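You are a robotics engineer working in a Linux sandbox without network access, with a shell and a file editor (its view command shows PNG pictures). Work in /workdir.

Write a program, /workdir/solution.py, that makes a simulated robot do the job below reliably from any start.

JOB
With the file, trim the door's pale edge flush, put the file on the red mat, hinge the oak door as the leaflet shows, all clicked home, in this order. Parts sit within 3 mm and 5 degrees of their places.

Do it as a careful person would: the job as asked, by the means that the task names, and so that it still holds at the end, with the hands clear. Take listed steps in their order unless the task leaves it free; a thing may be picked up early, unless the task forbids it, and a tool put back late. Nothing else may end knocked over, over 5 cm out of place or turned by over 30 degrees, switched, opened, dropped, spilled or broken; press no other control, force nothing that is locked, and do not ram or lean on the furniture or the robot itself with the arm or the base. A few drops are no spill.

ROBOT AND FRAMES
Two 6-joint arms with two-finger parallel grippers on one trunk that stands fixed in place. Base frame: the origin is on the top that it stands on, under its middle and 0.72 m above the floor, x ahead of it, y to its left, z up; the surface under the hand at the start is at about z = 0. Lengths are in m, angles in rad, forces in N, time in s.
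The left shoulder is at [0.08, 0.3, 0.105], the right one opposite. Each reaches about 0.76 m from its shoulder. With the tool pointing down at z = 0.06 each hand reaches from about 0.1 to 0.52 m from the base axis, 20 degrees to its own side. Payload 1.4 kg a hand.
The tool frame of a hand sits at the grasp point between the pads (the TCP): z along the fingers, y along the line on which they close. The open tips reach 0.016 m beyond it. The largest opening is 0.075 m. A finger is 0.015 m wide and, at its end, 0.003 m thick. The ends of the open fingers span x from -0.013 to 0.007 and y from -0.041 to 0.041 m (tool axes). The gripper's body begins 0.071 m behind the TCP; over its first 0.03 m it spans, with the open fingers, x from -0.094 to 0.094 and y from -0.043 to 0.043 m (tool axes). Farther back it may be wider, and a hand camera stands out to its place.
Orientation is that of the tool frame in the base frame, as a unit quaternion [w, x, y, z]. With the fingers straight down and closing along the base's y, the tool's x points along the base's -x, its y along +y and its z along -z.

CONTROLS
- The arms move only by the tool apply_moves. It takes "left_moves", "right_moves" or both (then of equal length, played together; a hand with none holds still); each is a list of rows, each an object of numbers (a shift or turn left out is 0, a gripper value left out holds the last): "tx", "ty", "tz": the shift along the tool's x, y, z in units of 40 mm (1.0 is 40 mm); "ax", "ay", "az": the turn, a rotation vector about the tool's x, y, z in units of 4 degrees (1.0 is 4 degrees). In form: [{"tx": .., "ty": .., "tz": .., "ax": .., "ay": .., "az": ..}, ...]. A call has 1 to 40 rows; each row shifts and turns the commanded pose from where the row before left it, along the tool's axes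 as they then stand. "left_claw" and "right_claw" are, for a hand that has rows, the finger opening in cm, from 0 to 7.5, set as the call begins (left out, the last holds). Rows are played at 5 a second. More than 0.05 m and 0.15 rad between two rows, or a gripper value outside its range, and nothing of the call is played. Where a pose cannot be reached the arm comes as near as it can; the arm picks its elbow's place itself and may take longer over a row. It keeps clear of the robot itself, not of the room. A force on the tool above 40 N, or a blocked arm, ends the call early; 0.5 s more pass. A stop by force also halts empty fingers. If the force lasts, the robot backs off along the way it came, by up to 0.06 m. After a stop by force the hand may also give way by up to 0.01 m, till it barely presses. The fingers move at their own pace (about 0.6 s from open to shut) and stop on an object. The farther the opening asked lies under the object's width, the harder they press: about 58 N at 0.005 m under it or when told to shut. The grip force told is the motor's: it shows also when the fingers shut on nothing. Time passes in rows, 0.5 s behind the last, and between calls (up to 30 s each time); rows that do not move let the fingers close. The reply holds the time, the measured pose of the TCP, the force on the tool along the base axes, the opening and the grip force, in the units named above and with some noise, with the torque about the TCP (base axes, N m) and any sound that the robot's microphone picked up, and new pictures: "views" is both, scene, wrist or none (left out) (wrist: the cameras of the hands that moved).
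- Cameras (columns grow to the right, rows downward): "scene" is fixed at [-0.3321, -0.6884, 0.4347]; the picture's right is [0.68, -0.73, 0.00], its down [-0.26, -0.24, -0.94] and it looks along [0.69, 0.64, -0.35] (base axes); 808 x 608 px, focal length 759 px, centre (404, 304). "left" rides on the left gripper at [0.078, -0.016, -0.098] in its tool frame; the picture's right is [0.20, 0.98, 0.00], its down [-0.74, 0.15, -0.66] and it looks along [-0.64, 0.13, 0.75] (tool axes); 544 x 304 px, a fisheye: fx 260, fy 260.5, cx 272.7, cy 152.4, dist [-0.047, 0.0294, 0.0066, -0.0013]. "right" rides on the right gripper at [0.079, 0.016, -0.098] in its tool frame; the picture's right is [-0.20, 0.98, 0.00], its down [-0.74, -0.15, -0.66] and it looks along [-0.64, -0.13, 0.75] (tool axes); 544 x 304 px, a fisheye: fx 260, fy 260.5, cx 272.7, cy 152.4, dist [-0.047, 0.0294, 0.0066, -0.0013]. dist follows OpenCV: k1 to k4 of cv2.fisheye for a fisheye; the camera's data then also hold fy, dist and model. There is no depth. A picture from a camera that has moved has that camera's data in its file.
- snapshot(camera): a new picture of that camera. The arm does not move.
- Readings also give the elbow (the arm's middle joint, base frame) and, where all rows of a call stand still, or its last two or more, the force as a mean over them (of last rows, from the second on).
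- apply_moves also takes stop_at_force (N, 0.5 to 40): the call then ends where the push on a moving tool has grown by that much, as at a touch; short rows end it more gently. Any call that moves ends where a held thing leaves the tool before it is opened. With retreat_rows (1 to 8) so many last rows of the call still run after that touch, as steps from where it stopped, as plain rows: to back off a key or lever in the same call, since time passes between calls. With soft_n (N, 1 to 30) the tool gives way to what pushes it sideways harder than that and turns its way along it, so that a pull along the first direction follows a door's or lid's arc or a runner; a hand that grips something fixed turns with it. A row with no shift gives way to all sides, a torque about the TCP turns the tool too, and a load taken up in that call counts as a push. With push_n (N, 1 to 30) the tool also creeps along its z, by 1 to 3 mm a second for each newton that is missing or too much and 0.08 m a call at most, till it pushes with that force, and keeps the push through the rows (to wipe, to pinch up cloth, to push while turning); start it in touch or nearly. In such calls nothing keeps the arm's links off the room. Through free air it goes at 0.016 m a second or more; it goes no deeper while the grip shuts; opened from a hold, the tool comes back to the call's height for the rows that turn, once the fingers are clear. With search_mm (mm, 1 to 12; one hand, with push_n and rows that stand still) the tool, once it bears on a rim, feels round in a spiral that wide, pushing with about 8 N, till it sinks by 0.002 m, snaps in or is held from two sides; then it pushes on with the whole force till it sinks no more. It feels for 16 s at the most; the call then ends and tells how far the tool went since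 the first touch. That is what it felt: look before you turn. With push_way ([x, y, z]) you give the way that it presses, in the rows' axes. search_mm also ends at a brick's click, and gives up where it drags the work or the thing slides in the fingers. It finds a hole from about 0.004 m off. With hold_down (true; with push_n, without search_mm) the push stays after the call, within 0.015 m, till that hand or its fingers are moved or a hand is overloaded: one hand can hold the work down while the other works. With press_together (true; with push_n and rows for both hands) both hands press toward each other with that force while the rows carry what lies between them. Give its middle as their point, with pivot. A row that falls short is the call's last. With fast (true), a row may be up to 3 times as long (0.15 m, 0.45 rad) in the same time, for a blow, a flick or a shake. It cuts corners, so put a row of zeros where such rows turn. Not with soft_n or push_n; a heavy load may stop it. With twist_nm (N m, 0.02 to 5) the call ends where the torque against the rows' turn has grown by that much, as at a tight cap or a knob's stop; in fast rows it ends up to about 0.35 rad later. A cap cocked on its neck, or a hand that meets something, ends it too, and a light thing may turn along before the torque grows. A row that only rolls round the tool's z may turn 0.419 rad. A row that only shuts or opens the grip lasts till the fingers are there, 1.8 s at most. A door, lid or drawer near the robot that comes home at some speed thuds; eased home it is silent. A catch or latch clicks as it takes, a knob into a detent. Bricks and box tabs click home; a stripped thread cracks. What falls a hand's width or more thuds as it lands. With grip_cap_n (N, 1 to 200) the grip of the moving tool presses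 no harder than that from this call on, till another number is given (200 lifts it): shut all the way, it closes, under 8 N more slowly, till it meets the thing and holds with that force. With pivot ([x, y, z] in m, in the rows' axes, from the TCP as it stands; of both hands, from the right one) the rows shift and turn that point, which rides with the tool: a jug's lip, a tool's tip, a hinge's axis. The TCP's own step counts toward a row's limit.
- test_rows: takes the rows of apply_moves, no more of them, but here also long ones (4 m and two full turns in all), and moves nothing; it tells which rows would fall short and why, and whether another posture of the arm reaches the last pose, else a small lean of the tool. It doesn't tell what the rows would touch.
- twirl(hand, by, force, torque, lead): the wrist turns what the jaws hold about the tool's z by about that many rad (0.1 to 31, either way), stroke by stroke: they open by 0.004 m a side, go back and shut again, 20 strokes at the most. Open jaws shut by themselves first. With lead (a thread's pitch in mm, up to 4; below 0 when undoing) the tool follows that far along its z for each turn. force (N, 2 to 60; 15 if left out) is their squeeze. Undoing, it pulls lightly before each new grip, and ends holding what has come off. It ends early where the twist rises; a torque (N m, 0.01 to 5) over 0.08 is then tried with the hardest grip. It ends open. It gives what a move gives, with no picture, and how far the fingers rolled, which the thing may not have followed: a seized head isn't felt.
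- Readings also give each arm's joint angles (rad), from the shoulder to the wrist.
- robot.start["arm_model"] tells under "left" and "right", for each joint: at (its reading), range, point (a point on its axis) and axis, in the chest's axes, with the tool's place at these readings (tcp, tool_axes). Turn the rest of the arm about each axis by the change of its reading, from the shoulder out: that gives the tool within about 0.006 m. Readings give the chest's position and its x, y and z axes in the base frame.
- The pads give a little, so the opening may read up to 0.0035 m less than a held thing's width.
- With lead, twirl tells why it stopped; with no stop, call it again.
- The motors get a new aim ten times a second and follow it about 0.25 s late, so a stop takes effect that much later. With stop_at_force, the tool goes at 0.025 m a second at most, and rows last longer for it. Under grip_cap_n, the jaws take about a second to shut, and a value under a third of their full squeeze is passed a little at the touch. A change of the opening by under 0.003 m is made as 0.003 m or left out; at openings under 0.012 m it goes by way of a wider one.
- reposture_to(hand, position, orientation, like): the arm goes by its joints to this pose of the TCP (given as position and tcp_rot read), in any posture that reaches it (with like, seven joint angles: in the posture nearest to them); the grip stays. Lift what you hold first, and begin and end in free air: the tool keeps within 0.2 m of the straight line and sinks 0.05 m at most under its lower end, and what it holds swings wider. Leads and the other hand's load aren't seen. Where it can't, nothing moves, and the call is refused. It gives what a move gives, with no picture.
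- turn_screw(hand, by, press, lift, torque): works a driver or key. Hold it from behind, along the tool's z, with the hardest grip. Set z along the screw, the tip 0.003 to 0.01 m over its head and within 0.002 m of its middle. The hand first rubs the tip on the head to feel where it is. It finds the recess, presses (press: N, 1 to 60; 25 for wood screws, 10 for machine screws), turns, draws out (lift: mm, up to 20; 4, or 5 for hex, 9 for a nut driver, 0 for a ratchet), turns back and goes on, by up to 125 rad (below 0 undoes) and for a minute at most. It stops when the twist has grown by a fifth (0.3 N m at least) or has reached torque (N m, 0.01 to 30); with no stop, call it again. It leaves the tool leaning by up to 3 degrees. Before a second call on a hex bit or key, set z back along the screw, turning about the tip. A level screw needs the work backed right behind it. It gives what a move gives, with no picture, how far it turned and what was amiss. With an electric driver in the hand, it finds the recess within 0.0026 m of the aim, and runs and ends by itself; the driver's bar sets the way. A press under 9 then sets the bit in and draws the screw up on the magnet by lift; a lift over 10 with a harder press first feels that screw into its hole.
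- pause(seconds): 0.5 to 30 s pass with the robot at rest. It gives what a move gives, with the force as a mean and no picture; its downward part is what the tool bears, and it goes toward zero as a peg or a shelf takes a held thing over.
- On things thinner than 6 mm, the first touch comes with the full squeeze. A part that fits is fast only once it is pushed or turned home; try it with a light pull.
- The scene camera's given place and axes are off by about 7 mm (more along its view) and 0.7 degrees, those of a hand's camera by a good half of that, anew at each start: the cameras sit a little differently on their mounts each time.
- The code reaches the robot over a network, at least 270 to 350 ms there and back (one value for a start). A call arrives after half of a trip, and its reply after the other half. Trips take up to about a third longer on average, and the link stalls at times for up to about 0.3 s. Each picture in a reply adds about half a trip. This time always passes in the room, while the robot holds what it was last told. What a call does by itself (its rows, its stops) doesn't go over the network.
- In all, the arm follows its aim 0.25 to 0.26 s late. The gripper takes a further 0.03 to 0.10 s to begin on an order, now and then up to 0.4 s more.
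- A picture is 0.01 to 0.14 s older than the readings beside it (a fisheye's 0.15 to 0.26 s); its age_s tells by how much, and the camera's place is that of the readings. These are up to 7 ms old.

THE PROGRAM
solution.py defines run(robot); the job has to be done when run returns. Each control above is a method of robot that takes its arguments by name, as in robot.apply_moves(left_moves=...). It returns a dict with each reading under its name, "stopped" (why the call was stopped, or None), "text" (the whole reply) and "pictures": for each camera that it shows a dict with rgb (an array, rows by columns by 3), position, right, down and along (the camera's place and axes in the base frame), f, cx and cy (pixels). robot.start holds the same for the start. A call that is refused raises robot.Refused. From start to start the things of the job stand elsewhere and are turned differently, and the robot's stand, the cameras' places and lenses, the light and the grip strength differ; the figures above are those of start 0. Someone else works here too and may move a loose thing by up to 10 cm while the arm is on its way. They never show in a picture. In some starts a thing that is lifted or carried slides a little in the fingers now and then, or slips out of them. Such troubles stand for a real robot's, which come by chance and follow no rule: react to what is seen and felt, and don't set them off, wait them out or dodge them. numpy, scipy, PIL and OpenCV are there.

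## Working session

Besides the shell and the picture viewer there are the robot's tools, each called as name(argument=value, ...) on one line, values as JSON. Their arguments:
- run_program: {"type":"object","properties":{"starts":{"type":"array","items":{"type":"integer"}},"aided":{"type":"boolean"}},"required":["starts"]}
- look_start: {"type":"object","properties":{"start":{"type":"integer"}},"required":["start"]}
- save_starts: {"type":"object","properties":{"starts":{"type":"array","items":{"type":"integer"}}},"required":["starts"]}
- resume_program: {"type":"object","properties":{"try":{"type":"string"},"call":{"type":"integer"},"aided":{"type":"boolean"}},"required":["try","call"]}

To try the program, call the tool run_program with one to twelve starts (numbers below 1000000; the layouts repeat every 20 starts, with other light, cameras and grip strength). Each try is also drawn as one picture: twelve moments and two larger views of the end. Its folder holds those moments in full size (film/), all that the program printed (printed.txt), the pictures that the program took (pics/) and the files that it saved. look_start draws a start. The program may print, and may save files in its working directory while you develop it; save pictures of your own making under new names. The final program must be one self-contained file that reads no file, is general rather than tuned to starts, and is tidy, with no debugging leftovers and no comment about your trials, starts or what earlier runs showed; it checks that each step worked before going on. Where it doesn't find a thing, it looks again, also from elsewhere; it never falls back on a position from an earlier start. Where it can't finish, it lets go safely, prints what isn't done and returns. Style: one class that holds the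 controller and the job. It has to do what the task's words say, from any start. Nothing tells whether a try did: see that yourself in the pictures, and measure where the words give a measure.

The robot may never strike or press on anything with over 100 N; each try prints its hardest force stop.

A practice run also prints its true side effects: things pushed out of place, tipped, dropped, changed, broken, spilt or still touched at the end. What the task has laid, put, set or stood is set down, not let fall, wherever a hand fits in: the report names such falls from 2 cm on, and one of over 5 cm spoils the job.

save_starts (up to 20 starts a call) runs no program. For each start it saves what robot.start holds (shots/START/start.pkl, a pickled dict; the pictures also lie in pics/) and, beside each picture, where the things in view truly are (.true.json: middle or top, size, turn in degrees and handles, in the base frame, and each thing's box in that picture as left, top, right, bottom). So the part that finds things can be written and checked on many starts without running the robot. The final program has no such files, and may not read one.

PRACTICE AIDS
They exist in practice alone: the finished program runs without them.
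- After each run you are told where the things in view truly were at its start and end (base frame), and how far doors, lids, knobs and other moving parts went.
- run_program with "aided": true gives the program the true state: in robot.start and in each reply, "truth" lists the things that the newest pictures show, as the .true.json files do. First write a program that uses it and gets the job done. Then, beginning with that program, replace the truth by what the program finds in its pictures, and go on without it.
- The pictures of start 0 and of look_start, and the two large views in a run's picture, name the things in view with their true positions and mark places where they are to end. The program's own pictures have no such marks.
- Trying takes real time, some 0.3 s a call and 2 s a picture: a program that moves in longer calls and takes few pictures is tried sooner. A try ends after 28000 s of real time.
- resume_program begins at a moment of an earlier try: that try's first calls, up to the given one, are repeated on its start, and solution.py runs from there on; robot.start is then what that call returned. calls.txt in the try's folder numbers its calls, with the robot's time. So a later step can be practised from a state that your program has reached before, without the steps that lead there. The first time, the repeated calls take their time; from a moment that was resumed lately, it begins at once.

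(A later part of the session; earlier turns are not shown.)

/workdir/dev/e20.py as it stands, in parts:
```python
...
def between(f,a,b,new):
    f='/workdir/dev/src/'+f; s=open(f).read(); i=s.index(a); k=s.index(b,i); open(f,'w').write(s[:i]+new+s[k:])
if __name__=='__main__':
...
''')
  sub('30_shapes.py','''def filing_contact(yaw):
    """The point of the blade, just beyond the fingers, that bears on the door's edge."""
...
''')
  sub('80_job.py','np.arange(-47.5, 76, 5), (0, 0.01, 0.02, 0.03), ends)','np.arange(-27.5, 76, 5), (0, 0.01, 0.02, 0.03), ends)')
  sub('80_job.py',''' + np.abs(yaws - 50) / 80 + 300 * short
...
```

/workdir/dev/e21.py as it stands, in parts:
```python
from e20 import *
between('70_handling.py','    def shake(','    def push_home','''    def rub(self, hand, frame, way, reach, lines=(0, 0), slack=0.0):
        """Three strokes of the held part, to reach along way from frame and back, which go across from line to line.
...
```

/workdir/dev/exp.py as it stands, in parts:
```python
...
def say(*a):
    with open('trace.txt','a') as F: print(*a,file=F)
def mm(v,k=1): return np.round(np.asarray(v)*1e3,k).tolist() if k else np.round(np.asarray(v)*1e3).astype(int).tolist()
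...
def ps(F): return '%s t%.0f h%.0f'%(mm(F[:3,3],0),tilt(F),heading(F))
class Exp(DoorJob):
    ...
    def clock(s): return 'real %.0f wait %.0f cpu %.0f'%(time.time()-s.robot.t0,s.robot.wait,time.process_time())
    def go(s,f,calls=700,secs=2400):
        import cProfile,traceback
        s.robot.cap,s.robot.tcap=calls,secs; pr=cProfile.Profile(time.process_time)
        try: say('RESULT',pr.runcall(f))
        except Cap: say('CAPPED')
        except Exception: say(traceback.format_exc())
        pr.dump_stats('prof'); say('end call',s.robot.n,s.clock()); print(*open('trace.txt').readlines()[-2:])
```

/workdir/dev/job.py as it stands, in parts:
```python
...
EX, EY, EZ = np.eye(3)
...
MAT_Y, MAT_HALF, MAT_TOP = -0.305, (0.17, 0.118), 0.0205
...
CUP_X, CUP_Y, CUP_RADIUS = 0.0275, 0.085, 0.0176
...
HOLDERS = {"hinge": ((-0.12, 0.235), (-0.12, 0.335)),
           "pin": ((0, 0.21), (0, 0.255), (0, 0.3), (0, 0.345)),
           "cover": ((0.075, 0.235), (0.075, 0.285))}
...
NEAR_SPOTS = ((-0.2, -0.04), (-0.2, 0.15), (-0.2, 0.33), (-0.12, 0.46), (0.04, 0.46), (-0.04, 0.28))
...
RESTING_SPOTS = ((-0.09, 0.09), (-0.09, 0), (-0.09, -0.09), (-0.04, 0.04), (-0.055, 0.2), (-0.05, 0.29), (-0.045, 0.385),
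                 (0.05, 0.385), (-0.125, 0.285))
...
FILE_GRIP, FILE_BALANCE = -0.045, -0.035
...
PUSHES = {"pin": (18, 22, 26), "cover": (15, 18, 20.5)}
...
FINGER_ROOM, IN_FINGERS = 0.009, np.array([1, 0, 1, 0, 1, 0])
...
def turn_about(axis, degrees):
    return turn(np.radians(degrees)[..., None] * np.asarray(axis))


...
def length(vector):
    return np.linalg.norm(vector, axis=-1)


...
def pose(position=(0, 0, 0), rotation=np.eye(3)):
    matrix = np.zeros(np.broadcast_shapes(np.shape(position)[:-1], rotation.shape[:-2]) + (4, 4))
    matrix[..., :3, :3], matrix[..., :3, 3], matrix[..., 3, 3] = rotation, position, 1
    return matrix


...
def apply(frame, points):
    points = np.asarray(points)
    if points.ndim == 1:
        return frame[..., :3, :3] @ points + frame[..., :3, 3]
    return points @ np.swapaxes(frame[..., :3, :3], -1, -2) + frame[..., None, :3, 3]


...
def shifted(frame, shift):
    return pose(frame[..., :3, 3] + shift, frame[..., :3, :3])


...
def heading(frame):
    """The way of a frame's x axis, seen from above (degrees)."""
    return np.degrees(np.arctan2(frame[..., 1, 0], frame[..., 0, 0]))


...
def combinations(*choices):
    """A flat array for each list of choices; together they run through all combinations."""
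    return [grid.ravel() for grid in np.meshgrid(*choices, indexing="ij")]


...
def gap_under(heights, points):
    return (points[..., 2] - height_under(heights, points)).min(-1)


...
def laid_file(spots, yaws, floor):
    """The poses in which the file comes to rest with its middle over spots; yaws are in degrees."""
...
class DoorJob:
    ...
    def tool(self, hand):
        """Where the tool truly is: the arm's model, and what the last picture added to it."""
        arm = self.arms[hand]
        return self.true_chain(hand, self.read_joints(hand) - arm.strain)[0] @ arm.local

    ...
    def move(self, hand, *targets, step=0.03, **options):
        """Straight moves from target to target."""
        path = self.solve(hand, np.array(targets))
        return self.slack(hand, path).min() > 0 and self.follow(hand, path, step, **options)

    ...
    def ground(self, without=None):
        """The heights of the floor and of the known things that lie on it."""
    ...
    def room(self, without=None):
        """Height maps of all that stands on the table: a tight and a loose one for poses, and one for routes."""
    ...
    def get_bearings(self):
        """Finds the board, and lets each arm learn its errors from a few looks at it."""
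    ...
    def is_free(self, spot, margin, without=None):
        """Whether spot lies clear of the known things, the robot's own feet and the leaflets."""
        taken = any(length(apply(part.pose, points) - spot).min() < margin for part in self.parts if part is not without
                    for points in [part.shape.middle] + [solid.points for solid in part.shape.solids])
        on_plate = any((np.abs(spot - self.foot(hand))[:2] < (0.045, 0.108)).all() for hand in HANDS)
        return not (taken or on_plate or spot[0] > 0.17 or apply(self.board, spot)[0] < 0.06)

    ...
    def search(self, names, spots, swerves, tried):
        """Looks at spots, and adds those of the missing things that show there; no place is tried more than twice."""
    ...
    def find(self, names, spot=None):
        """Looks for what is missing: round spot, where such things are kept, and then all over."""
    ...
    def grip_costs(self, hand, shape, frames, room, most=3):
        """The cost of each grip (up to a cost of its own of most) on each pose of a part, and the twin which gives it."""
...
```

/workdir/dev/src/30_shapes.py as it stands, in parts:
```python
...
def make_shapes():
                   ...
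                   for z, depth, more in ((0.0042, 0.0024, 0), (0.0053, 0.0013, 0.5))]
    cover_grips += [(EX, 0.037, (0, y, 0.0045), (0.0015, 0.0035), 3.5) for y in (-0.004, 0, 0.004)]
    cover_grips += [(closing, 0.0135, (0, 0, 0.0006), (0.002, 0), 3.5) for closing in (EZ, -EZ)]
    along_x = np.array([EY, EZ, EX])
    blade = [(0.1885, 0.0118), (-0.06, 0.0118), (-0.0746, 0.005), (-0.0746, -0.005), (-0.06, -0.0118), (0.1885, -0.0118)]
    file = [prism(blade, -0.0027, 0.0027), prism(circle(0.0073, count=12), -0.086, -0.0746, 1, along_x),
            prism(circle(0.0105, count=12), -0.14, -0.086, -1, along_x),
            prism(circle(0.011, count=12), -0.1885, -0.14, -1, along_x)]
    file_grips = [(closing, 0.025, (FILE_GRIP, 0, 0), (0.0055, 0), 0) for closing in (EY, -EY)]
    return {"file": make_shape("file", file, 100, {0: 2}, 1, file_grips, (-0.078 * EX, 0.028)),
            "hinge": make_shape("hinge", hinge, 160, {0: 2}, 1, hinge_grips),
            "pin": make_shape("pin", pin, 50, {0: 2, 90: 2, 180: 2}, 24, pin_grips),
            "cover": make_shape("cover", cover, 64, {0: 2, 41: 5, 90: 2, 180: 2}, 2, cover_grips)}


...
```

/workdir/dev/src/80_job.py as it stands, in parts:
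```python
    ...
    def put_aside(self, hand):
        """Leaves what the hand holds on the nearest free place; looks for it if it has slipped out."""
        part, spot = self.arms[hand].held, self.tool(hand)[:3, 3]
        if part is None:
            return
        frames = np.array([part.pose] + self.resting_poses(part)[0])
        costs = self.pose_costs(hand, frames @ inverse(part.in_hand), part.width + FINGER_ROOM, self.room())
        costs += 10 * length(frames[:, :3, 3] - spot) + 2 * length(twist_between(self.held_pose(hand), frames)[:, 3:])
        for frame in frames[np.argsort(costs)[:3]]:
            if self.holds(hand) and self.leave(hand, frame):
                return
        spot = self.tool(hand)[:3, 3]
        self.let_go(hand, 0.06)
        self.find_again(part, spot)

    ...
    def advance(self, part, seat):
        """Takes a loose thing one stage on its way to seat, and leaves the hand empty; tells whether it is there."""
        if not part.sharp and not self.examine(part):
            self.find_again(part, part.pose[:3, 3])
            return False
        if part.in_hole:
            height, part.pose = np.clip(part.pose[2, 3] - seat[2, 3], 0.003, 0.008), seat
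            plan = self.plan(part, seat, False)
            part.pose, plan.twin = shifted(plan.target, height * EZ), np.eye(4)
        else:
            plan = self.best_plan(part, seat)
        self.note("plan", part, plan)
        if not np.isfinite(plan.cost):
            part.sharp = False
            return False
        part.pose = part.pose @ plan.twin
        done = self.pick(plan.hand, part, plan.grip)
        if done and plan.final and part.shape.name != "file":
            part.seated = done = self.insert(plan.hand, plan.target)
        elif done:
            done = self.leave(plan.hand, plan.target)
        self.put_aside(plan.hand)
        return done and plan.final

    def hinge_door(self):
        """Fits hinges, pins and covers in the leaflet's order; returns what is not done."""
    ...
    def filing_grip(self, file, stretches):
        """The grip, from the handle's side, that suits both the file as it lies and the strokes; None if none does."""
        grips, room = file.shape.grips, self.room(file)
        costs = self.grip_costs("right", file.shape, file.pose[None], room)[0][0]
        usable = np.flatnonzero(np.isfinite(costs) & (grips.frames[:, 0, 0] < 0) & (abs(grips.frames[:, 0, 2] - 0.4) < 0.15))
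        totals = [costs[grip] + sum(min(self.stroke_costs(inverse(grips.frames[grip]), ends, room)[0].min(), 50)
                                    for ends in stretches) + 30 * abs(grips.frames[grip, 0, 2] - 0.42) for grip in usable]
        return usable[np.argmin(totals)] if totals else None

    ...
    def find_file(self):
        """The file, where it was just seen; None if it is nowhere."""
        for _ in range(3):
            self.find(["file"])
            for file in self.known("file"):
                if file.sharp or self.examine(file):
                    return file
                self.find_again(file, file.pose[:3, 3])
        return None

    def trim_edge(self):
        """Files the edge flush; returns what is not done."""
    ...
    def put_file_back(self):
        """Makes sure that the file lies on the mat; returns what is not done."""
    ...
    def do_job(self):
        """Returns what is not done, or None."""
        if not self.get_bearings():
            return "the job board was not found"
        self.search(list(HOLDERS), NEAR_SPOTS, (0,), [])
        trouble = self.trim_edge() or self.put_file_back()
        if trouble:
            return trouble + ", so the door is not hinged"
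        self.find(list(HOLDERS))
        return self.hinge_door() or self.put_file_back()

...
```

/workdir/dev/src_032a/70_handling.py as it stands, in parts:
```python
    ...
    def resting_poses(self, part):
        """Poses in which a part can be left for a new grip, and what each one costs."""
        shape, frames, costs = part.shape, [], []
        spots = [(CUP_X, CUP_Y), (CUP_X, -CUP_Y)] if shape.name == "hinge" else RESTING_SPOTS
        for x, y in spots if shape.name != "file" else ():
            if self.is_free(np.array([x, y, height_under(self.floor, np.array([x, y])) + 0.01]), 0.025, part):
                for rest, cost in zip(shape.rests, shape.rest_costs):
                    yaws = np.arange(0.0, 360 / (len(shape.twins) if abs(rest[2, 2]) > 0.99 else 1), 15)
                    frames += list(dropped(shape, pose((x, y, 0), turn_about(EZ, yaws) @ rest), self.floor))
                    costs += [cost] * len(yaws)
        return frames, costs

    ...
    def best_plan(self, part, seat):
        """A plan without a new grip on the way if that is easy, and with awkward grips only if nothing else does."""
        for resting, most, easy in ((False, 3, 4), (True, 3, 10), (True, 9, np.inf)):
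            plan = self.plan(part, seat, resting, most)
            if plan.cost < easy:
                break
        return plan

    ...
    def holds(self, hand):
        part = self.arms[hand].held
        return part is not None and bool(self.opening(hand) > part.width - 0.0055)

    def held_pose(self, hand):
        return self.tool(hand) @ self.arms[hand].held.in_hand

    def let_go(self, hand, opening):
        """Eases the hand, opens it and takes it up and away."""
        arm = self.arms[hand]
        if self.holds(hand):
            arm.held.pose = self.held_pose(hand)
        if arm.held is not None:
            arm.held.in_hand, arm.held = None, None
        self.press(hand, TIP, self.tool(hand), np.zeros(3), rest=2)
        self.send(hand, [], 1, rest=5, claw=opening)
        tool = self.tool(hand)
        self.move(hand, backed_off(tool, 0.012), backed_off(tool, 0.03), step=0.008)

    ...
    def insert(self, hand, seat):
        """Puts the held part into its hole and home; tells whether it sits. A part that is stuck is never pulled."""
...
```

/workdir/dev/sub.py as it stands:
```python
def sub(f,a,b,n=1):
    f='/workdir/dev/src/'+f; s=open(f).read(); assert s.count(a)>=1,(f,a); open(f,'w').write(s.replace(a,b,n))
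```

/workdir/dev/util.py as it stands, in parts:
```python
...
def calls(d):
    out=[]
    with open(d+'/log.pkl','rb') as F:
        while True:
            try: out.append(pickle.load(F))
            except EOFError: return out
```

```bash
cd /workdir/dev; cat > e35.py <<'E'
from e20 import *
between('70_handling.py','        shape, frames, costs = part.shape, [], []','            if self.is_free(np.array([x, y, height','''        shape, frames, costs = part.shape, [], []
        if shape.name == "file":
            x, y, yaws = combinations((-0.03, 0), (0, MAT_Y), np.arange(0.0, 360, 15))
            frames = laid_file(np.c_[x, y, 0 * x], yaws, self.floor)
            free = (gap_under(self.room(part)[0], apply(frames, shape.outline)) > -0.003) & (frames[:, 2, 2] > 0.995)
            return list(frames[free]), [2] * free.sum()
        for x, y in [(CUP_X, CUP_Y), (CUP_X, -CUP_Y)] if shape.name == "hinge" else RESTING_SPOTS:
''')
sub('80_job.py','''        spot = self.tool(hand)[:3, 3]
        self.let_go(hand, 0.06)
''','''        if self.holds(hand):
            gap = gap_under(self.ground(), apply(self.held_pose(hand), part.shape.outline))
            self.move(hand, shifted(self.tool(hand), -max(gap, 0) * EZ), step=0.008)
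        spot = self.tool(hand)[:3, 3]
        self.let_go(hand, part.width + FINGER_ROOM)
''')
sub('80_job.py','''        if part.in_hole:
            height, part.pose = np.clip(part.pose[2, 3] - seat[2, 3], 0.003, 0.008), seat
''','''        offset = part.pose[:3, 3] - seat[:3, 3]
        part.in_hole |= part.shape.name in PUSHES and length(offset[:2]) < 0.003 and offset[2] < 0.009 and part.pose[2, 2] > 0.985
        if part.in_hole:
            height, part.pose = np.clip(offset[2], 0.003, 0.008), seat
''')
sub('80_job.py','''        self.search(list(HOLDERS), NEAR_SPOTS, (0,), [])
''','''        self.find(["file"])
        self.search(list(HOLDERS), NEAR_SPOTS, (0,), [])
''')
E
python e35.py; sh build.sh
cat > split.py <<'E'
import sys, os; sys.path.insert(0,'/workdir/dev')
from exp import *
def run(robot):
    j=Exp(robot)
    def hinge():
        j.get_bearings(); j.parts.append(Record(shape=j.shapes['file'],pose=j.file_place,in_hand=None,seated=False))
        j.search(list(HOLDERS), NEAR_SPOTS, (0,), []); j.find(list(HOLDERS)); say('found',j.clock())
        return j.hinge_door()
    def trim():
        j.get_bearings(); return j.trim_edge() or j.put_file_back()
    j.go(trim if j.num>=140 else hinge,700,2400)
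E
cat > full.py <<'E'
import sys, os; sys.path.insert(0,'/workdir/dev')
from exp import *
def run(robot):
    j=Exp(robot); j.go(j.run,1000,4500)
E
cp split.py ../solution.py; cat > t99.py <<'E'
from tv import *
d=glob.glob('/workdir/runs/031_start160*')[0]; C={c[0]:c for c in calls(d)}
os.chdir('/tmp'); j=Exp(Record(start=C[230][3],Refused=Exception),resume=d+'/ck_trim.pkl')
F=pose((-.133,.059,.057),turn_about(EZ,-22.)@turn_about(EY,-15.))
f=Record(shape=j.shapes['file'],pose=F,in_hand=None); j.parts.append(f)
R=j.resting_poses(f)[0]; print([(mm(x[:2,3],0),round(heading(x))) for x in R])
b=np.linspace(-.15,.15,7); st=[(a-.005,c+.005) for a,c in zip(b,b[1:])]
for P,yaw in (((-.133,.059),-22),((-.133,.059),20),((-.1,.1),55),((-.1,-.1),50),((-.12,-.15),20),((-.05,-.2),35),((-.05,.1),100),((0,-.3),200)):
    f.pose=laid_file(np.array([(*P,0)]),np.array([yaw*1.]),j.floor)[0]; t=time.time()
    q=j.best_plan(f,j.file_place); print(ps(f.pose),'filing grip',j.filing_grip(f,st),'plan %.1f'%q.cost,q.hand,ps(q.target),'%.1fs'%(time.time()-t))
E
OMP_NUM_THREADS=1 python t99.py; OMP_NUM_THREADS=1 python t94.py 2>&1 | sed -n 3,5p
```

```text
[([-30, 0], 0), ([-30, 0], 15), ([-30, 0], 30), ([-30, 0], 45), ([-30, 0], 60), ([-30, 0], 75), ([-30, 0], 90), ([-30, 0], 105), ([-30, 0], 120), ([-30, 0], 135), ([-30, 0], 150), ([-30, 0], -150), ([-30, 0], -135), ([-30, 0], -120), ([-30, 0], -105), ([-30, 0], -90), ([-30, 0], -75), ([-30, 0], -60), ([-30, 0], -45), ([-30, 0], -30), ([-30, 0], -15), ([-30, -305], 15), ([-30, -305], 30), ([-30, -305], 45), ([-30, -305], 75), ([-30, -305], 90), ([-30, -305], 105), ([-30, -305], 120), ([-30, -305], 150), ([-30, -305], -165), ([-30, -305], -150), ([-30, -305], -135), ([-30, -305], -120), ([-30, -305], -30), ([0, 0], 30), ([0, 0], 45), ([0, 0], 60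), ([0, 0], 75), ([0, 0], 90), ([0, 0], 105), ([0, 0], 150), ([0, 0], -150), ([0, 0], -105), ([0, 0], -90), ([0, 0], -75), ([0, 0], -60), ([0, 0], -45), ([0, 0], -30), ([0, -305], 30), ([0, -305], 45), ([0, -305], 60), ([0, -305], 75), ([0, -305], 90), ([0, -305], 105), ([0, -305], 120), ([0, -305], 135), ([0, -305], 150), ([0, -305], -150), ([0, -305], -135), ([0, -305], -120), ([0, -305], -45), ([0, -305], -30)]
[-133, 59, 57] t14 h-22 filing grip None plan 1.0 right [0, -305, 29] t2 h30 0.2s
[-133, 59, 57] t14 h20 filing grip None plan 1.9 right [0, -305, 29] t2 h30 0.2s
[-100, 100, 53] t0 h55 filing grip None plan inf left [-100, 100, 53] t0 h55 0.7s
[-100, -100, 53] t0 h50 filing grip None plan inf left [-100, -100, 53] t0 h50 0.8s
[-120, -150, 52] t12 h20 filing grip None plan inf left [-120, -150, 52] t12 h20 0.8s
[-50, -200, 44] t5 h35 filing grip None plan 0.5 right [0, -305, 29] t2 h30 0.2s
[-50, 100, 56] t3 h100 filing grip 39 plan 0.5 right [0, -305, 29] t2 h30 0.4s
[0, -300, 29] t2 h-160 filing grip None plan 3.2 right [-30, -305, 40] t4 h75 0.5s
True [ 0.27 -0.36  0.03] [-0.28 -0.28  0.  ]
follow 8
view
```

```bash
cd /workdir/dev; cat > e36.py <<'E'
from e20 import *
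sub('30_shapes.py','''    file_grips = [(closing, 0.025, (FILE_GRIP, 0, 0), (0.0055, 0), 0) for closing in (EY, -EY)]
''','''    file_grips = [(closing, width, (x, 0, 0), (depth, 0), cost) for closing in (EY, -EY) for width, x, depth, cost in
                  ((0.025, FILE_GRIP, 0.0055, 0), (0.025, FILE_GRIP, 0.0012, 1), (0.025, -0.02, 0.0012, 1.2),
                   (0.022, -0.1, 0.006, 1.5))]
''')
sub('80_job.py','costs = self.grip_costs("right", file.shape, file.pose[None], room)[0][0]','costs = self.grip_costs("right", file.shape, file.pose[None], room, 0)[0][0]')
E
python e36.py; sh build.sh; sed -i "s/q.hand,ps(q.target)/q.hand,S.grips.costs[q.grip],ps(q.target)/; s/^R=j/S=f.shape; R=j/; s/; print(\[(mm(x.*//" t99.py; OMP_NUM_THREADS=1 python t99.py
```

```text
[-133, 59, 57] t14 h-22 filing grip None plan 1.0 right 0.0 [0, -305, 29] t2 h30 0.3s
[-133, 59, 57] t14 h20 filing grip None plan 1.9 right 0.0 [0, -305, 29] t2 h30 0.2s
[-100, 100, 53] t0 h55 filing grip None plan 1.5 right 1.0 [0, -305, 29] t2 h30 0.2s
[-100, -100, 53] t0 h50 filing grip None plan 1.4 right 1.0 [0, -305, 29] t2 h30 0.2s
[-120, -150, 52] t12 h20 filing grip None plan inf left 0.0 [-120, -150, 52] t12 h20 1.3s
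[-50, -200, 44] t5 h35 filing grip None plan 0.5 right 0.0 [0, -305, 29] t2 h30 0.2s
[-50, 100, 56] t3 h100 filing grip 39 plan 0.5 right 0.0 [0, -305, 29] t2 h30 0.4s
[0, -300, 29] t2 h-160 filing grip None plan 4.0 right 1.0 [0, -305, 29] t2 h30 0.2s
```

run_program(starts=[21,22,64,50,31,34,37,60,45,48,33,39], aided=true)

```text
start 21: the program ran to its end; ended at 229 s after 39 calls; force stops 0; side effects: hd hinge0 is still touched; picture: runs/032_start21/film.png
truly, at the start (base frame, m): file middle [0.319, -0.325, 0.028], turned 30.0 degrees; small oak door middle [0.269, -0.02, 0.041], turned -90.0 degrees; red mat top [0.319, -0.325, 0.021], turned -90.0 degrees; cup hinge middle [0.225, 0.215, 0.023], turned -90.0 degrees; cup hinge middle [0.225, 0.315, 0.023], turned -90.0 degrees; expanding pin middle [0.133, 0.229, 0.011], turned -127.0 degrees; expanding pin middle [0.319, 0.235, 0.017], turned -90.0 degrees; arm cover middle [0.394, 0.215, 0.019], turned -90.0 degrees; expanding pin middle [0.319, 0.28, 0.017], turned -90.0 degrees; expanding pin middle [0.319, 0.325, 0.017], turned -90.0 degrees; arm cover middle [0.394, 0.265, 0.019], turned -90.0 degrees; hinge leaflet middle [0.594, -0.245, 0.133], turned -90.0 degrees; press leaflet middle [0.594, 0.205, 0.133], turned -90.0 degrees; door job board middle [0.319, -0.02, 0.021], turned -90.0 degrees; rough pine batten middle [0.81, -0.382, 0.014], turned 90.0 degrees; white spirit bottle middle [0.76, -0.04, 0.122], turned 70.0 degrees
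truly, at the end (base frame, m): file middle [0.319, -0.325, 0.028], turned 30.0 degrees; small oak door middle [0.269, -0.02, 0.041], turned -90.0 degrees; red mat top [0.319, -0.325, 0.021], turned -90.0 degrees; cup hinge middle [0.372, -0.105, 0.063], turned -90.0 degrees; cup hinge middle [0.225, 0.315, 0.023], turned -90.0 degrees; expanding pin middle [0.133, 0.229, 0.011], turned -127.0 degrees; expanding pin middle [0.319, 0.235, 0.017], turned -90.0 degrees; arm cover middle [0.394, 0.215, 0.019], turned -90.0 degrees; arm cover middle [0.394, 0.265, 0.019], turned -90.0 degrees; door job board middle [0.319, -0.02, 0.021], turned -90.0 degrees; hinge leaflet middle [0.594, -0.245, 0.133], turned -90.0 degrees; press leaflet middle [0.594, 0.205, 0.133], turned -90.0 degrees; white spirit bottle middle [0.76, -0.04, 0.122], turned 70.0 degrees; lid middle [0.76, -0.04, 0.236], turned 70.0 degrees

 end call 39 real 402 wait 191 cpu 55

start 22: the program ran to its end; ended at 234 s after 41 calls; force stops 0; side effects: hd hinge1 is still touched; picture: runs/032_start22/film.png
truly, at the start (base frame, m): file middle [0.369, -0.225, 0.028], turned 30.0 degrees; small oak door middle [0.319, 0.08, 0.041], turned -90.0 degrees; red mat top [0.369, -0.225, 0.021], turned -90.0 degrees; cup hinge middle [0.275, 0.315, 0.023], turned -90.0 degrees; cup hinge middle [0.275, 0.415, 0.023], turned -90.0 degrees; expanding pin middle [0.369, 0.523, 0.011], turned -108.0 degrees; expanding pin middle [0.369, 0.335, 0.017], turned -90.0 degrees; arm cover middle [0.444, 0.315, 0.019], turned -90.0 degrees; expanding pin middle [0.183, 0.47, 0.011], turned 4.0 degrees; expanding pin middle [0.369, 0.425, 0.017], turned -90.0 degrees; arm cover middle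 [0.444, 0.365, 0.019], turned -90.0 degrees; press leaflet middle [0.644, 0.305, 0.133], turned -90.0 degrees; door job board middle [0.369, 0.08, 0.021], turned -90.0 degrees; hinge leaflet middle [0.644, -0.145, 0.133], turned -90.0 degrees
truly, at the end (base frame, m): file middle [0.369, -0.225, 0.028], turned 30.0 degrees; small oak door middle [0.319, 0.08, 0.041], turned -90.0 degrees; red mat top [0.369, -0.225, 0.021], turned -90.0 degrees; cup hinge middle [0.275, 0.315, 0.023], turned -90.0 degrees; cup hinge middle [0.422, -0.004, 0.061], turned -90.0 degrees; expanding pin middle [0.369, 0.523, 0.011], turned -108.0 degrees; expanding pin middle [0.369, 0.335, 0.017], turned -90.0 degrees; arm cover middle [0.444, 0.315, 0.019], turned -90.0 degrees; expanding pin middle [0.183, 0.47, 0.011], turned 4.0 degrees; expanding pin middle [0.369, 0.425, 0.017], turned -90.0 degrees; arm cover middle [0.444, 0.365, 0.019], turned -90.0 degrees; door job board middle [0.369, 0.08, 0.021], turned -90.0 degrees; hinge leaflet middle [0.644, -0.145, 0.133], turned -90.0 degrees; press leaflet middle [0.644, 0.305, 0.133], turned -90.0 degrees; white spirit bottle middle [0.81, 0.06, 0.122], turned 70.0 degrees; lid middle [0.81, 0.06, 0.236], turned 70.0 degrees

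 end call 41 real 380 wait 174 cpu 60

start 64: the program ran to its end; ended at 588 s after 109 calls; force stops 0; side effects: hd hinge1 is still touched; picture: runs/032_start64/film.png
truly, at the start (base frame, m): file middle [0.369, -0.275, 0.028], turned 30.0 degrees; small oak door middle [0.319, 0.03, 0.041], turned -90.0 degrees; red mat top [0.369, -0.275, 0.021], turned -90.0 degrees; cup hinge middle [0.275, 0.265, 0.023], turned -90.0 degrees; cup hinge middle [0.275, 0.365, 0.023], turned -90.0 degrees; expanding pin middle [0.369, 0.24, 0.017], turned -90.0 degrees; expanding pin middle [0.259, 0.508, 0.006], turned 177.0 degrees; arm cover middle [0.444, 0.265, 0.019], turned -90.0 degrees; expanding pin middle [0.181, 0.47, 0.011], turned -90.0 degrees; arm cover middle [0.444, 0.315, 0.019], turned -90.0 degrees; press leaflet middle [0.644, 0.255, 0.133], turned -90.0 degrees; hinge leaflet middle [0.644, -0.195, 0.133], turned -90.0 degrees; door job board middle [0.369, 0.03, 0.021], turned -90.0 degrees
truly, at the end (base frame, m): file middle [0.369, -0.275, 0.028], turned 30.0 degrees; small oak door middle [0.319, 0.03, 0.041], turned -90.0 degrees; red mat top [0.369, -0.275, 0.021], turned -90.0 degrees; cup hinge middle [0.275, 0.264, 0.024], turned -92.0 degrees; cup hinge middle [0.424, -0.055, 0.068], turned -90.0 degrees; expanding pin middle [0.369, 0.24, 0.017], turned -90.0 degrees; expanding pin middle [0.259, 0.508, 0.006], turned 177.0 degrees; arm cover middle [0.444, 0.265, 0.019], turned -90.0 degrees; expanding pin middle [0.181, 0.47, 0.011], turned -90.0 degrees; arm cover middle [0.444, 0.315, 0.019], turned -90.0 degrees; door job board middle [0.369, 0.03, 0.021], turned -90.0 degrees; hinge leaflet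 middle [0.644, -0.195, 0.133], turned -90.0 degrees; press leaflet middle [0.644, 0.255, 0.133], turned -90.0 degrees; white spirit bottle middle [0.81, 0.01, 0.122], turned 70.0 degrees; lid middle [0.81, 0.01, 0.236], turned 70.0 degrees

 end call 109 real 763 wait 465 cpu 122

start 50: the program ran to its end; ended at 234 s after 38 calls; force stops 0; side effects: hd hinge0 is still touched; picture: runs/032_start50/film.png
truly, at the start (base frame, m): file middle [0.369, -0.175, 0.028], turned 30.0 degrees; small oak door middle [0.319, 0.13, 0.041], turned -90.0 degrees; red mat top [0.369, -0.175, 0.021], turned -90.0 degrees; cup hinge middle [0.275, 0.365, 0.023], turned -90.0 degrees; cup hinge middle [0.325, 0.555, 0.02], turned -159.0 degrees; expanding pin middle [0.184, 0.066, 0.011], turned 33.0 degrees; expanding pin middle [0.369, 0.385, 0.017], turned -90.0 degrees; arm cover middle [0.18, 0.38, 0.011], turned -89.0 degrees; expanding pin middle [0.178, 0.348, 0.006], turned 83.0 degrees; expanding pin middle [0.257, 0.476, 0.017], turned 138.0 degrees; arm cover middle [0.178, 0.441, 0.011], turned 84.0 degrees; hinge leaflet middle [0.644, -0.095, 0.133], turned -90.0 degrees; door job board middle [0.369, 0.13, 0.021], turned -90.0 degrees
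truly, at the end (base frame, m): file middle [0.369, -0.175, 0.028], turned 30.0 degrees; small oak door middle [0.319, 0.13, 0.041], turned -90.0 degrees; red mat top [0.369, -0.175, 0.021], turned -90.0 degrees; cup hinge middle [0.422, 0.045, 0.062], turned -90.0 degrees; cup hinge middle [0.325, 0.555, 0.02], turned -159.0 degrees; expanding pin middle [0.184, 0.066, 0.011], turned 33.0 degrees; expanding pin middle [0.369, 0.385, 0.017], turned -90.0 degrees; arm cover middle [0.18, 0.38, 0.011], turned -90.0 degrees; expanding pin middle [0.178, 0.348, 0.006], turned 83.0 degrees; expanding pin middle [0.257, 0.476, 0.017], turned 138.0 degrees; arm cover middle [0.178, 0.441, 0.011], turned 84.0 degrees; door job board middle [0.369, 0.13, 0.021], turned -90.0 degrees; hinge leaflet middle [0.644, -0.095, 0.133], turned -90.0 degrees; press leaflet middle [0.644, 0.355, 0.133], turned -90.0 degrees; white spirit bottle middle [0.81, 0.11, 0.122], turned 70.0 degrees; lid middle [0.81, 0.11, 0.236], turned 70.0 degrees

 end call 38 real 386 wait 178 cpu 59

start 31: the program ran to its end; ended at 315 s after 54 calls; force stops 0; side effects: hd hinge0 is still touched; picture: runs/032_start31/film.png
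truly, at the start (base frame, m): file middle [0.369, -0.375, 0.028], turned 30.0 degrees; small oak door middle [0.319, -0.07, 0.041], turned -90.0 degrees; red mat top [0.369, -0.375, 0.021], turned -90.0 degrees; cup hinge middle [0.275, 0.165, 0.023], turned -90.0 degrees; cup hinge middle [0.275, 0.265, 0.023], turned -90.0 degrees; expanding pin middle [0.139, 0.227, 0.006], turned -86.0 degrees; expanding pin middle [0.369, 0.185, 0.017], turned -90.0 degrees; arm cover middle [0.444, 0.165, 0.019], turned -90.0 degrees; expanding pin middle [0.369, 0.23, 0.017], turned -90.0 degrees; expanding pin middle [0.369, 0.275, 0.017], turned -90.0 degrees; arm cover middle [0.444, 0.215, 0.019], turned -90.0 degrees; hinge leaflet middle [0.644, -0.295, 0.133], turned -90.0 degrees; door job board middle [0.369, -0.07, 0.021], turned -90.0 degrees; press leaflet middle [0.644, 0.155, 0.133], turned -90.0 degrees
truly, at the end (base frame, m): file middle [0.369, -0.375, 0.028], turned 30.0 degrees; small oak door middle [0.319, -0.07, 0.041], turned -90.0 degrees; red mat top [0.369, -0.375, 0.021], turned -90.0 degrees; cup hinge middle [0.422, -0.155, 0.064], turned -90.0 degrees; cup hinge middle [0.275, 0.265, 0.023], turned -90.0 degrees; expanding pin middle [0.139, 0.227, 0.006], turned -86.0 degrees; expanding pin middle [0.369, 0.185, 0.017], turned -90.0 degrees; arm cover middle [0.444, 0.165, 0.019], turned -90.0 degrees; expanding pin middle [0.369, 0.23, 0.017], turned -90.0 degrees; expanding pin middle [0.369, 0.275, 0.017], turned -90.0 degrees; arm cover middle [0.444, 0.215, 0.019], turned -90.0 degrees; door job board middle [0.369, -0.07, 0.021], turned -90.0 degrees; hinge leaflet middle [0.644, -0.295, 0.133], turned -90.0 degrees; press leaflet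 middle [0.644, 0.155, 0.133], turned -90.0 degrees; white spirit bottle middle [0.81, -0.09, 0.122], turned 70.0 degrees; lid middle [0.81, -0.09, 0.236], turned 70.0 degrees

 end call 54 real 512 wait 252 cpu 80

start 34: the program ran to its end; ended at 257 s after 44 calls; force stops 0; side effects: hd hinge0 is still touched; picture: runs/032_start34/film.png
truly, at the start (base frame, m): file middle [0.369, -0.375, 0.028], turned 30.0 degrees; small oak door middle [0.319, -0.07, 0.041], turned -90.0 degrees; red mat top [0.369, -0.375, 0.021], turned -90.0 degrees; cup hinge middle [0.275, 0.165, 0.023], turned -90.0 degrees; cup hinge middle [0.275, 0.265, 0.023], turned -90.0 degrees; expanding pin middle [0.369, 0.14, 0.017], turned -90.0 degrees; expanding pin middle [0.16, 0.112, 0.011], turned 82.0 degrees; arm cover middle [0.176, 0.185, 0.009], turned 6.0 degrees; expanding pin middle [0.408, 0.371, 0.006], turned -171.0 degrees; expanding pin middle [0.274, 0.369, 0.011], turned 45.0 degrees; arm cover middle [0.444, 0.215, 0.019], turned -90.0 degrees; hinge leaflet middle [0.644, -0.295, 0.133], turned -90.0 degrees; door job board middle [0.369, -0.07, 0.021], turned -90.0 degrees; press leaflet middle [0.644, 0.155, 0.133], turned -90.0 degrees
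truly, at the end (base frame, m): file middle [0.369, -0.375, 0.028], turned 30.0 degrees; small oak door middle [0.319, -0.07, 0.041], turned -90.0 degrees; red mat top [0.369, -0.375, 0.021], turned -90.0 degrees; cup hinge middle [0.422, -0.155, 0.068], turned -90.0 degrees; cup hinge middle [0.275, 0.265, 0.023], turned -90.0 degrees; expanding pin middle [0.369, 0.14, 0.017], turned -90.0 degrees; expanding pin middle [0.16, 0.112, 0.011], turned 82.0 degrees; arm cover middle [0.176, 0.185, 0.009], turned 6.0 degrees; expanding pin middle [0.408, 0.371, 0.006], turned -171.0 degrees; expanding pin middle [0.274, 0.369, 0.011], turned 45.0 degrees; arm cover middle [0.444, 0.215, 0.019], turned -90.0 degrees; door job board middle [0.369, -0.07, 0.021], turned -90.0 degrees; hinge leaflet middle [0.644, -0.295, 0.133], turned -90.0 degrees; press leaflet middle [0.644, 0.155, 0.133], turned -90.0 degrees; white spirit bottle middle [0.81, -0.09, 0.122], turned 70.0 degrees

 end call 44 real 415 wait 207 cpu 59

start 37: the program ran to its end; ended at 331 s after 56 calls; force stops 0; side effects: hd hinge0 is still touched; picture: runs/032_start37/film.png
truly, at the start (base frame, m): file middle [0.369, -0.375, 0.028], turned 30.0 degrees; small oak door middle [0.319, -0.07, 0.041], turned -90.0 degrees; red mat top [0.369, -0.375, 0.021], turned -90.0 degrees; cup hinge middle [0.275, 0.165, 0.023], turned -90.0 degrees; cup hinge middle [0.275, 0.265, 0.023], turned -90.0 degrees; expanding pin middle [0.145, 0.139, 0.006], turned 106.0 degrees; expanding pin middle [0.369, 0.185, 0.017], turned -90.0 degrees; arm cover middle [0.183, 0.238, 0.006], turned 0.0 degrees; expanding pin middle [0.369, 0.23, 0.017], turned -90.0 degrees; expanding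 pin middle [0.369, 0.275, 0.017], turned -90.0 degrees; arm cover middle [0.317, 0.376, 0.006], turned 106.0 degrees; hinge leaflet middle [0.644, -0.295, 0.133], turned -90.0 degrees; door job board middle [0.369, -0.07, 0.021], turned -90.0 degrees; press leaflet middle [0.644, 0.155, 0.133], turned -90.0 degrees
truly, at the end (base frame, m): file middle [0.369, -0.375, 0.028], turned 30.0 degrees; small oak door middle [0.319, -0.07, 0.041], turned -90.0 degrees; red mat top [0.369, -0.375, 0.021], turned -90.0 degrees; cup hinge middle [0.422, -0.157, 0.067], turned -90.0 degrees; cup hinge middle [0.275, 0.265, 0.023], turned -90.0 degrees; expanding pin middle [0.145, 0.139, 0.006], turned 106.0 degrees; expanding pin middle [0.369, 0.185, 0.017], turned -90.0 degrees; arm cover middle [0.183, 0.238, 0.006], turned 0.0 degrees; expanding pin middle [0.369, 0.23, 0.017], turned -90.0 degrees; expanding pin middle [0.369, 0.275, 0.017], turned -90.0 degrees; arm cover middle [0.317, 0.376, 0.006], turned 106.0 degrees; door job board middle [0.369, -0.07, 0.021], turned -90.0 degrees; hinge leaflet middle [0.644, -0.295, 0.133], turned -90.0 degrees; press leaflet middle [0.644, 0.155, 0.133], turned -90.0 degrees; white spirit bottle middle [0.81, -0.09, 0.122], turned 70.0 degrees; lid middle [0.81, -0.09, 0.236], turned 70.0 degrees

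 end call 56 real 522 wait 266 cpu 78

start 60: the program ran to its end; ended at 367 s after 61 calls; force stops 0; side effects: hd hinge0 is still touched; picture: runs/032_start60/film.png
truly, at the start (base frame, m): file middle [0.319, -0.325, 0.028], turned 30.0 degrees; small oak door middle [0.269, -0.02, 0.041], turned -90.0 degrees; red mat top [0.319, -0.325, 0.021], turned -90.0 degrees; cup hinge middle [0.225, 0.215, 0.023], turned -90.0 degrees; cup hinge middle [0.225, 0.315, 0.023], turned -90.0 degrees; expanding pin middle [0.319, 0.19, 0.017], turned -90.0 degrees; expanding pin middle [0.319, 0.235, 0.017], turned -90.0 degrees; arm cover middle [0.394, 0.215, 0.019], turned -90.0 degrees; expanding pin middle [0.293, 0.443, 0.011], turned -4.0 degrees; expanding pin middle [0.233, 0.477, 0.006], turned 176.0 degrees; arm cover middle [0.394, 0.265, 0.019], turned -90.0 degrees; hinge leaflet middle [0.594, -0.245, 0.133], turned -90.0 degrees; press leaflet middle [0.594, 0.205, 0.133], turned -90.0 degrees; door job board middle [0.319, -0.02, 0.021], turned -90.0 degrees; rough pine batten middle [0.81, -0.382, 0.014], turned 90.0 degrees; white spirit bottle middle [0.76, -0.04, 0.122], turned 70.0 degrees
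truly, at the end (base frame, m): file middle [0.319, -0.325, 0.028], turned 30.0 degrees; small oak door middle [0.269, -0.02, 0.041], turned -90.0 degrees; red mat top [0.319, -0.325, 0.021], turned -90.0 degrees; cup hinge middle [0.374, -0.105, 0.068], turned -90.0 degrees; cup hinge middle [0.225, 0.315, 0.023], turned -90.0 degrees; expanding pin middle [0.319, 0.19, 0.017], turned -90.0 degrees; expanding pin middle [0.319, 0.235, 0.017], turned -90.0 degrees; arm cover middle [0.394, 0.215, 0.019], turned -90.0 degrees; expanding pin middle [0.233, 0.477, 0.006], turned 176.0 degrees; arm cover middle [0.394, 0.265, 0.019], turned -90.0 degrees; door job board middle [0.319, -0.02, 0.021], turned -90.0 degrees; hinge leaflet middle [0.594, -0.245, 0.133], turned -90.0 degrees; press leaflet middle [0.594, 0.205, 0.133], turned -90.0 degrees; white spirit bottle middle [0.76, -0.04, 0.122], turned 70.0 degrees; lid middle [0.76, -0.04, 0.236], turned 70.0 degrees

 end call 61 real 487 wait 284 cpu 71

start 45: the program ran to its end; ended at 646 s after 109 calls; force stops 0; side effects: hd hinge0 is still touched; picture: runs/032_start45/film.png
truly, at the start (base frame, m): file middle [0.369, -0.225, 0.028], turned 30.0 degrees; small oak door middle [0.319, 0.08, 0.041], turned -90.0 degrees; red mat top [0.369, -0.225, 0.021], turned -90.0 degrees; cup hinge middle [0.275, 0.315, 0.023], turned -90.0 degrees; cup hinge middle [0.192, 0.442, 0.02], turned -135.0 degrees; expanding pin middle [0.369, 0.29, 0.017], turned -90.0 degrees; expanding pin middle [0.145, 0.236, 0.006], turned -98.0 degrees; arm cover middle [0.444, 0.315, 0.019], turned -90.0 degrees; expanding pin middle [0.369, 0.38, 0.017], turned -90.0 degrees; expanding pin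 middle [0.29, 0.523, 0.011], turned 70.0 degrees; arm cover middle [0.444, 0.365, 0.019], turned -90.0 degrees; press leaflet middle [0.644, 0.305, 0.133], turned -90.0 degrees; door job board middle [0.369, 0.08, 0.021], turned -90.0 degrees; hinge leaflet middle [0.644, -0.145, 0.133], turned -90.0 degrees
truly, at the end (base frame, m): file middle [0.369, -0.225, 0.028], turned 30.0 degrees; small oak door middle [0.319, 0.08, 0.041], turned -90.0 degrees; red mat top [0.369, -0.225, 0.021], turned -90.0 degrees; cup hinge middle [0.422, -0.005, 0.061], turned -90.0 degrees; cup hinge middle [0.192, 0.442, 0.02], turned -135.0 degrees; expanding pin middle [0.369, 0.29, 0.017], turned -90.0 degrees; expanding pin middle [0.145, 0.236, 0.006], turned -98.0 degrees; arm cover middle [0.444, 0.315, 0.019], turned -90.0 degrees; expanding pin middle [0.369, 0.38, 0.017], turned -90.0 degrees; arm cover middle [0.444, 0.365, 0.019], turned -90.0 degrees; door job board middle [0.369, 0.08, 0.021], turned -90.0 degrees; hinge leaflet middle [0.644, -0.145, 0.133], turned -90.0 degrees; press leaflet middle [0.644, 0.305, 0.133], turned -90.0 degrees; white spirit bottle middle [0.81, 0.06, 0.122], turned 70.0 degrees; lid middle [0.81, 0.06, 0.236], turned 70.0 degrees

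 end call 109 real 801 wait 496 cpu 142

start 48: the program ran to its end; ended at 465 s after 78 calls; force stops 0; side effects: hd hinge0 is still touched; picture: runs/032_start48/film.png
truly, at the start (base frame, m): file middle [0.369, -0.375, 0.028], turned 30.0 degrees; small oak door middle [0.319, -0.07, 0.041], turned -90.0 degrees; red mat top [0.369, -0.375, 0.021], turned -90.0 degrees; cup hinge middle [0.275, 0.165, 0.023], turned -90.0 degrees; cup hinge middle [0.275, 0.265, 0.023], turned -90.0 degrees; expanding pin middle [0.369, 0.14, 0.017], turned -90.0 degrees; expanding pin middle [0.143, 0.086, 0.006], turned -105.0 degrees; arm cover middle [0.444, 0.165, 0.019], turned -90.0 degrees; expanding pin middle [0.303, 0.37, 0.011], turned 162.0 degrees; expanding pin middle [0.369, 0.275, 0.017], turned -90.0 degrees; arm cover middle [0.444, 0.215, 0.019], turned -90.0 degrees; hinge leaflet middle [0.644, -0.295, 0.133], turned -90.0 degrees; door job board middle [0.369, -0.07, 0.021], turned -90.0 degrees; press leaflet middle [0.644, 0.155, 0.133], turned -90.0 degrees
truly, at the end (base frame, m): file middle [0.369, -0.375, 0.028], turned 30.0 degrees; small oak door middle [0.319, -0.07, 0.041], turned -90.0 degrees; red mat top [0.369, -0.375, 0.021], turned -90.0 degrees; cup hinge middle [0.422, -0.156, 0.067], turned -90.0 degrees; cup hinge middle [0.275, 0.265, 0.023], turned -90.0 degrees; expanding pin middle [0.369, 0.14, 0.017], turned -90.0 degrees; expanding pin middle [0.16, 0.171, 0.007], turned 121.0 degrees; arm cover middle [0.444, 0.165, 0.019], turned -90.0 degrees; expanding pin middle [0.303, 0.37, 0.011], turned 162.0 degrees; expanding pin middle [0.369, 0.275, 0.017], turned -90.0 degrees; arm cover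 middle [0.444, 0.215, 0.019], turned -90.0 degrees; door job board middle [0.369, -0.07, 0.021], turned -90.0 degrees; hinge leaflet middle [0.644, -0.295, 0.133], turned -90.0 degrees; press leaflet middle [0.644, 0.155, 0.133], turned -90.0 degrees; white spirit bottle middle [0.81, -0.09, 0.122], turned 70.0 degrees

 end call 78 real 673 wait 380 cpu 102

start 33: the program ran to its end; ended at 244 s after 42 calls; force stops 0; side effects: hd hinge0 is still touched; picture: runs/032_start33/film.png
truly, at the start (base frame, m): file middle [0.369, -0.325, 0.028], turned 30.0 degrees; small oak door middle [0.319, -0.02, 0.041], turned -90.0 degrees; red mat top [0.369, -0.325, 0.021], turned -90.0 degrees; cup hinge middle [0.275, 0.215, 0.023], turned -90.0 degrees; cup hinge middle [0.275, 0.315, 0.023], turned -90.0 degrees; expanding pin middle [0.191, 0.204, 0.017], turned 166.0 degrees; expanding pin middle [0.369, 0.235, 0.017], turned -90.0 degrees; arm cover middle [0.444, 0.215, 0.019], turned -90.0 degrees; expanding pin middle [0.371, 0.468, 0.006], turned -8.0 degrees; expanding pin middle [0.309, 0.42, 0.011], turned 6.0 degrees; arm cover middle [0.444, 0.265, 0.019], turned -90.0 degrees; hinge leaflet middle [0.644, -0.245, 0.133], turned -90.0 degrees; press leaflet middle [0.644, 0.205, 0.133], turned -90.0 degrees; door job board middle [0.369, -0.02, 0.021], turned -90.0 degrees
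truly, at the end (base frame, m): file middle [0.369, -0.325, 0.028], turned 30.0 degrees; small oak door middle [0.319, -0.02, 0.041], turned -90.0 degrees; red mat top [0.369, -0.325, 0.021], turned -90.0 degrees; cup hinge middle [0.424, -0.105, 0.067], turned -90.0 degrees; cup hinge middle [0.275, 0.315, 0.023], turned -90.0 degrees; expanding pin middle [0.191, 0.204, 0.017], turned 166.0 degrees; expanding pin middle [0.369, 0.235, 0.017], turned -90.0 degrees; arm cover middle [0.444, 0.215, 0.019], turned -90.0 degrees; expanding pin middle [0.371, 0.468, 0.006], turned -8.0 degrees; arm cover middle [0.444, 0.265, 0.019], turned -90.0 degrees; door job board middle [0.369, -0.02, 0.021], turned -90.0 degrees; hinge leaflet middle [0.644, -0.245, 0.133], turned -90.0 degrees; press leaflet middle [0.644, 0.205, 0.133], turned -90.0 degrees

 end call 42 real 425 wait 198 cpu 61

start 39: the program ran to its end; ended at 318 s after 54 calls; force stops 0; side effects: hd hinge0 is still touched; picture: runs/032_start39/film.png
truly, at the start (base frame, m): file middle [0.369, -0.375, 0.028], turned 30.0 degrees; small oak door middle [0.319, -0.07, 0.041], turned -90.0 degrees; red mat top [0.369, -0.375, 0.021], turned -90.0 degrees; cup hinge middle [0.275, 0.165, 0.023], turned -90.0 degrees; cup hinge middle [0.275, 0.265, 0.023], turned -90.0 degrees; expanding pin middle [0.369, 0.14, 0.017], turned -90.0 degrees; expanding pin middle [0.291, 0.369, 0.011], turned -46.0 degrees; arm cover middle [0.172, 0.123, 0.006], turned 159.0 degrees; expanding pin middle [0.183, 0.277, 0.011], turned 21.0 degrees; expanding pin middle [0.322, 0.422, 0.006], turned -169.0 degrees; arm cover middle [0.444, 0.215, 0.019], turned -90.0 degrees; hinge leaflet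 middle [0.644, -0.295, 0.133], turned -90.0 degrees; door job board middle [0.369, -0.07, 0.021], turned -90.0 degrees; press leaflet middle [0.644, 0.155, 0.133], turned -90.0 degrees
truly, at the end (base frame, m): file middle [0.369, -0.375, 0.028], turned 30.0 degrees; small oak door middle [0.319, -0.07, 0.041], turned -90.0 degrees; red mat top [0.369, -0.375, 0.021], turned -90.0 degrees; cup hinge middle [0.421, -0.154, 0.067], turned -90.0 degrees; cup hinge middle [0.275, 0.265, 0.023], turned -90.0 degrees; expanding pin middle [0.369, 0.14, 0.017], turned -90.0 degrees; expanding pin middle [0.291, 0.369, 0.011], turned -46.0 degrees; arm cover middle [0.172, 0.123, 0.006], turned 159.0 degrees; expanding pin middle [0.183, 0.277, 0.011], turned 21.0 degrees; expanding pin middle [0.322, 0.422, 0.006], turned -169.0 degrees; arm cover middle [0.444, 0.215, 0.019], turned -90.0 degrees; door job board middle [0.369, -0.07, 0.021], turned -90.0 degrees; hinge leaflet middle [0.644, -0.295, 0.133], turned -90.0 degrees; press leaflet middle [0.644, 0.155, 0.133], turned -90.0 degrees; white spirit bottle middle [0.81, -0.09, 0.122], turned 70.0 degrees

 end call 54 real 486 wait 253 cpu 74
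```

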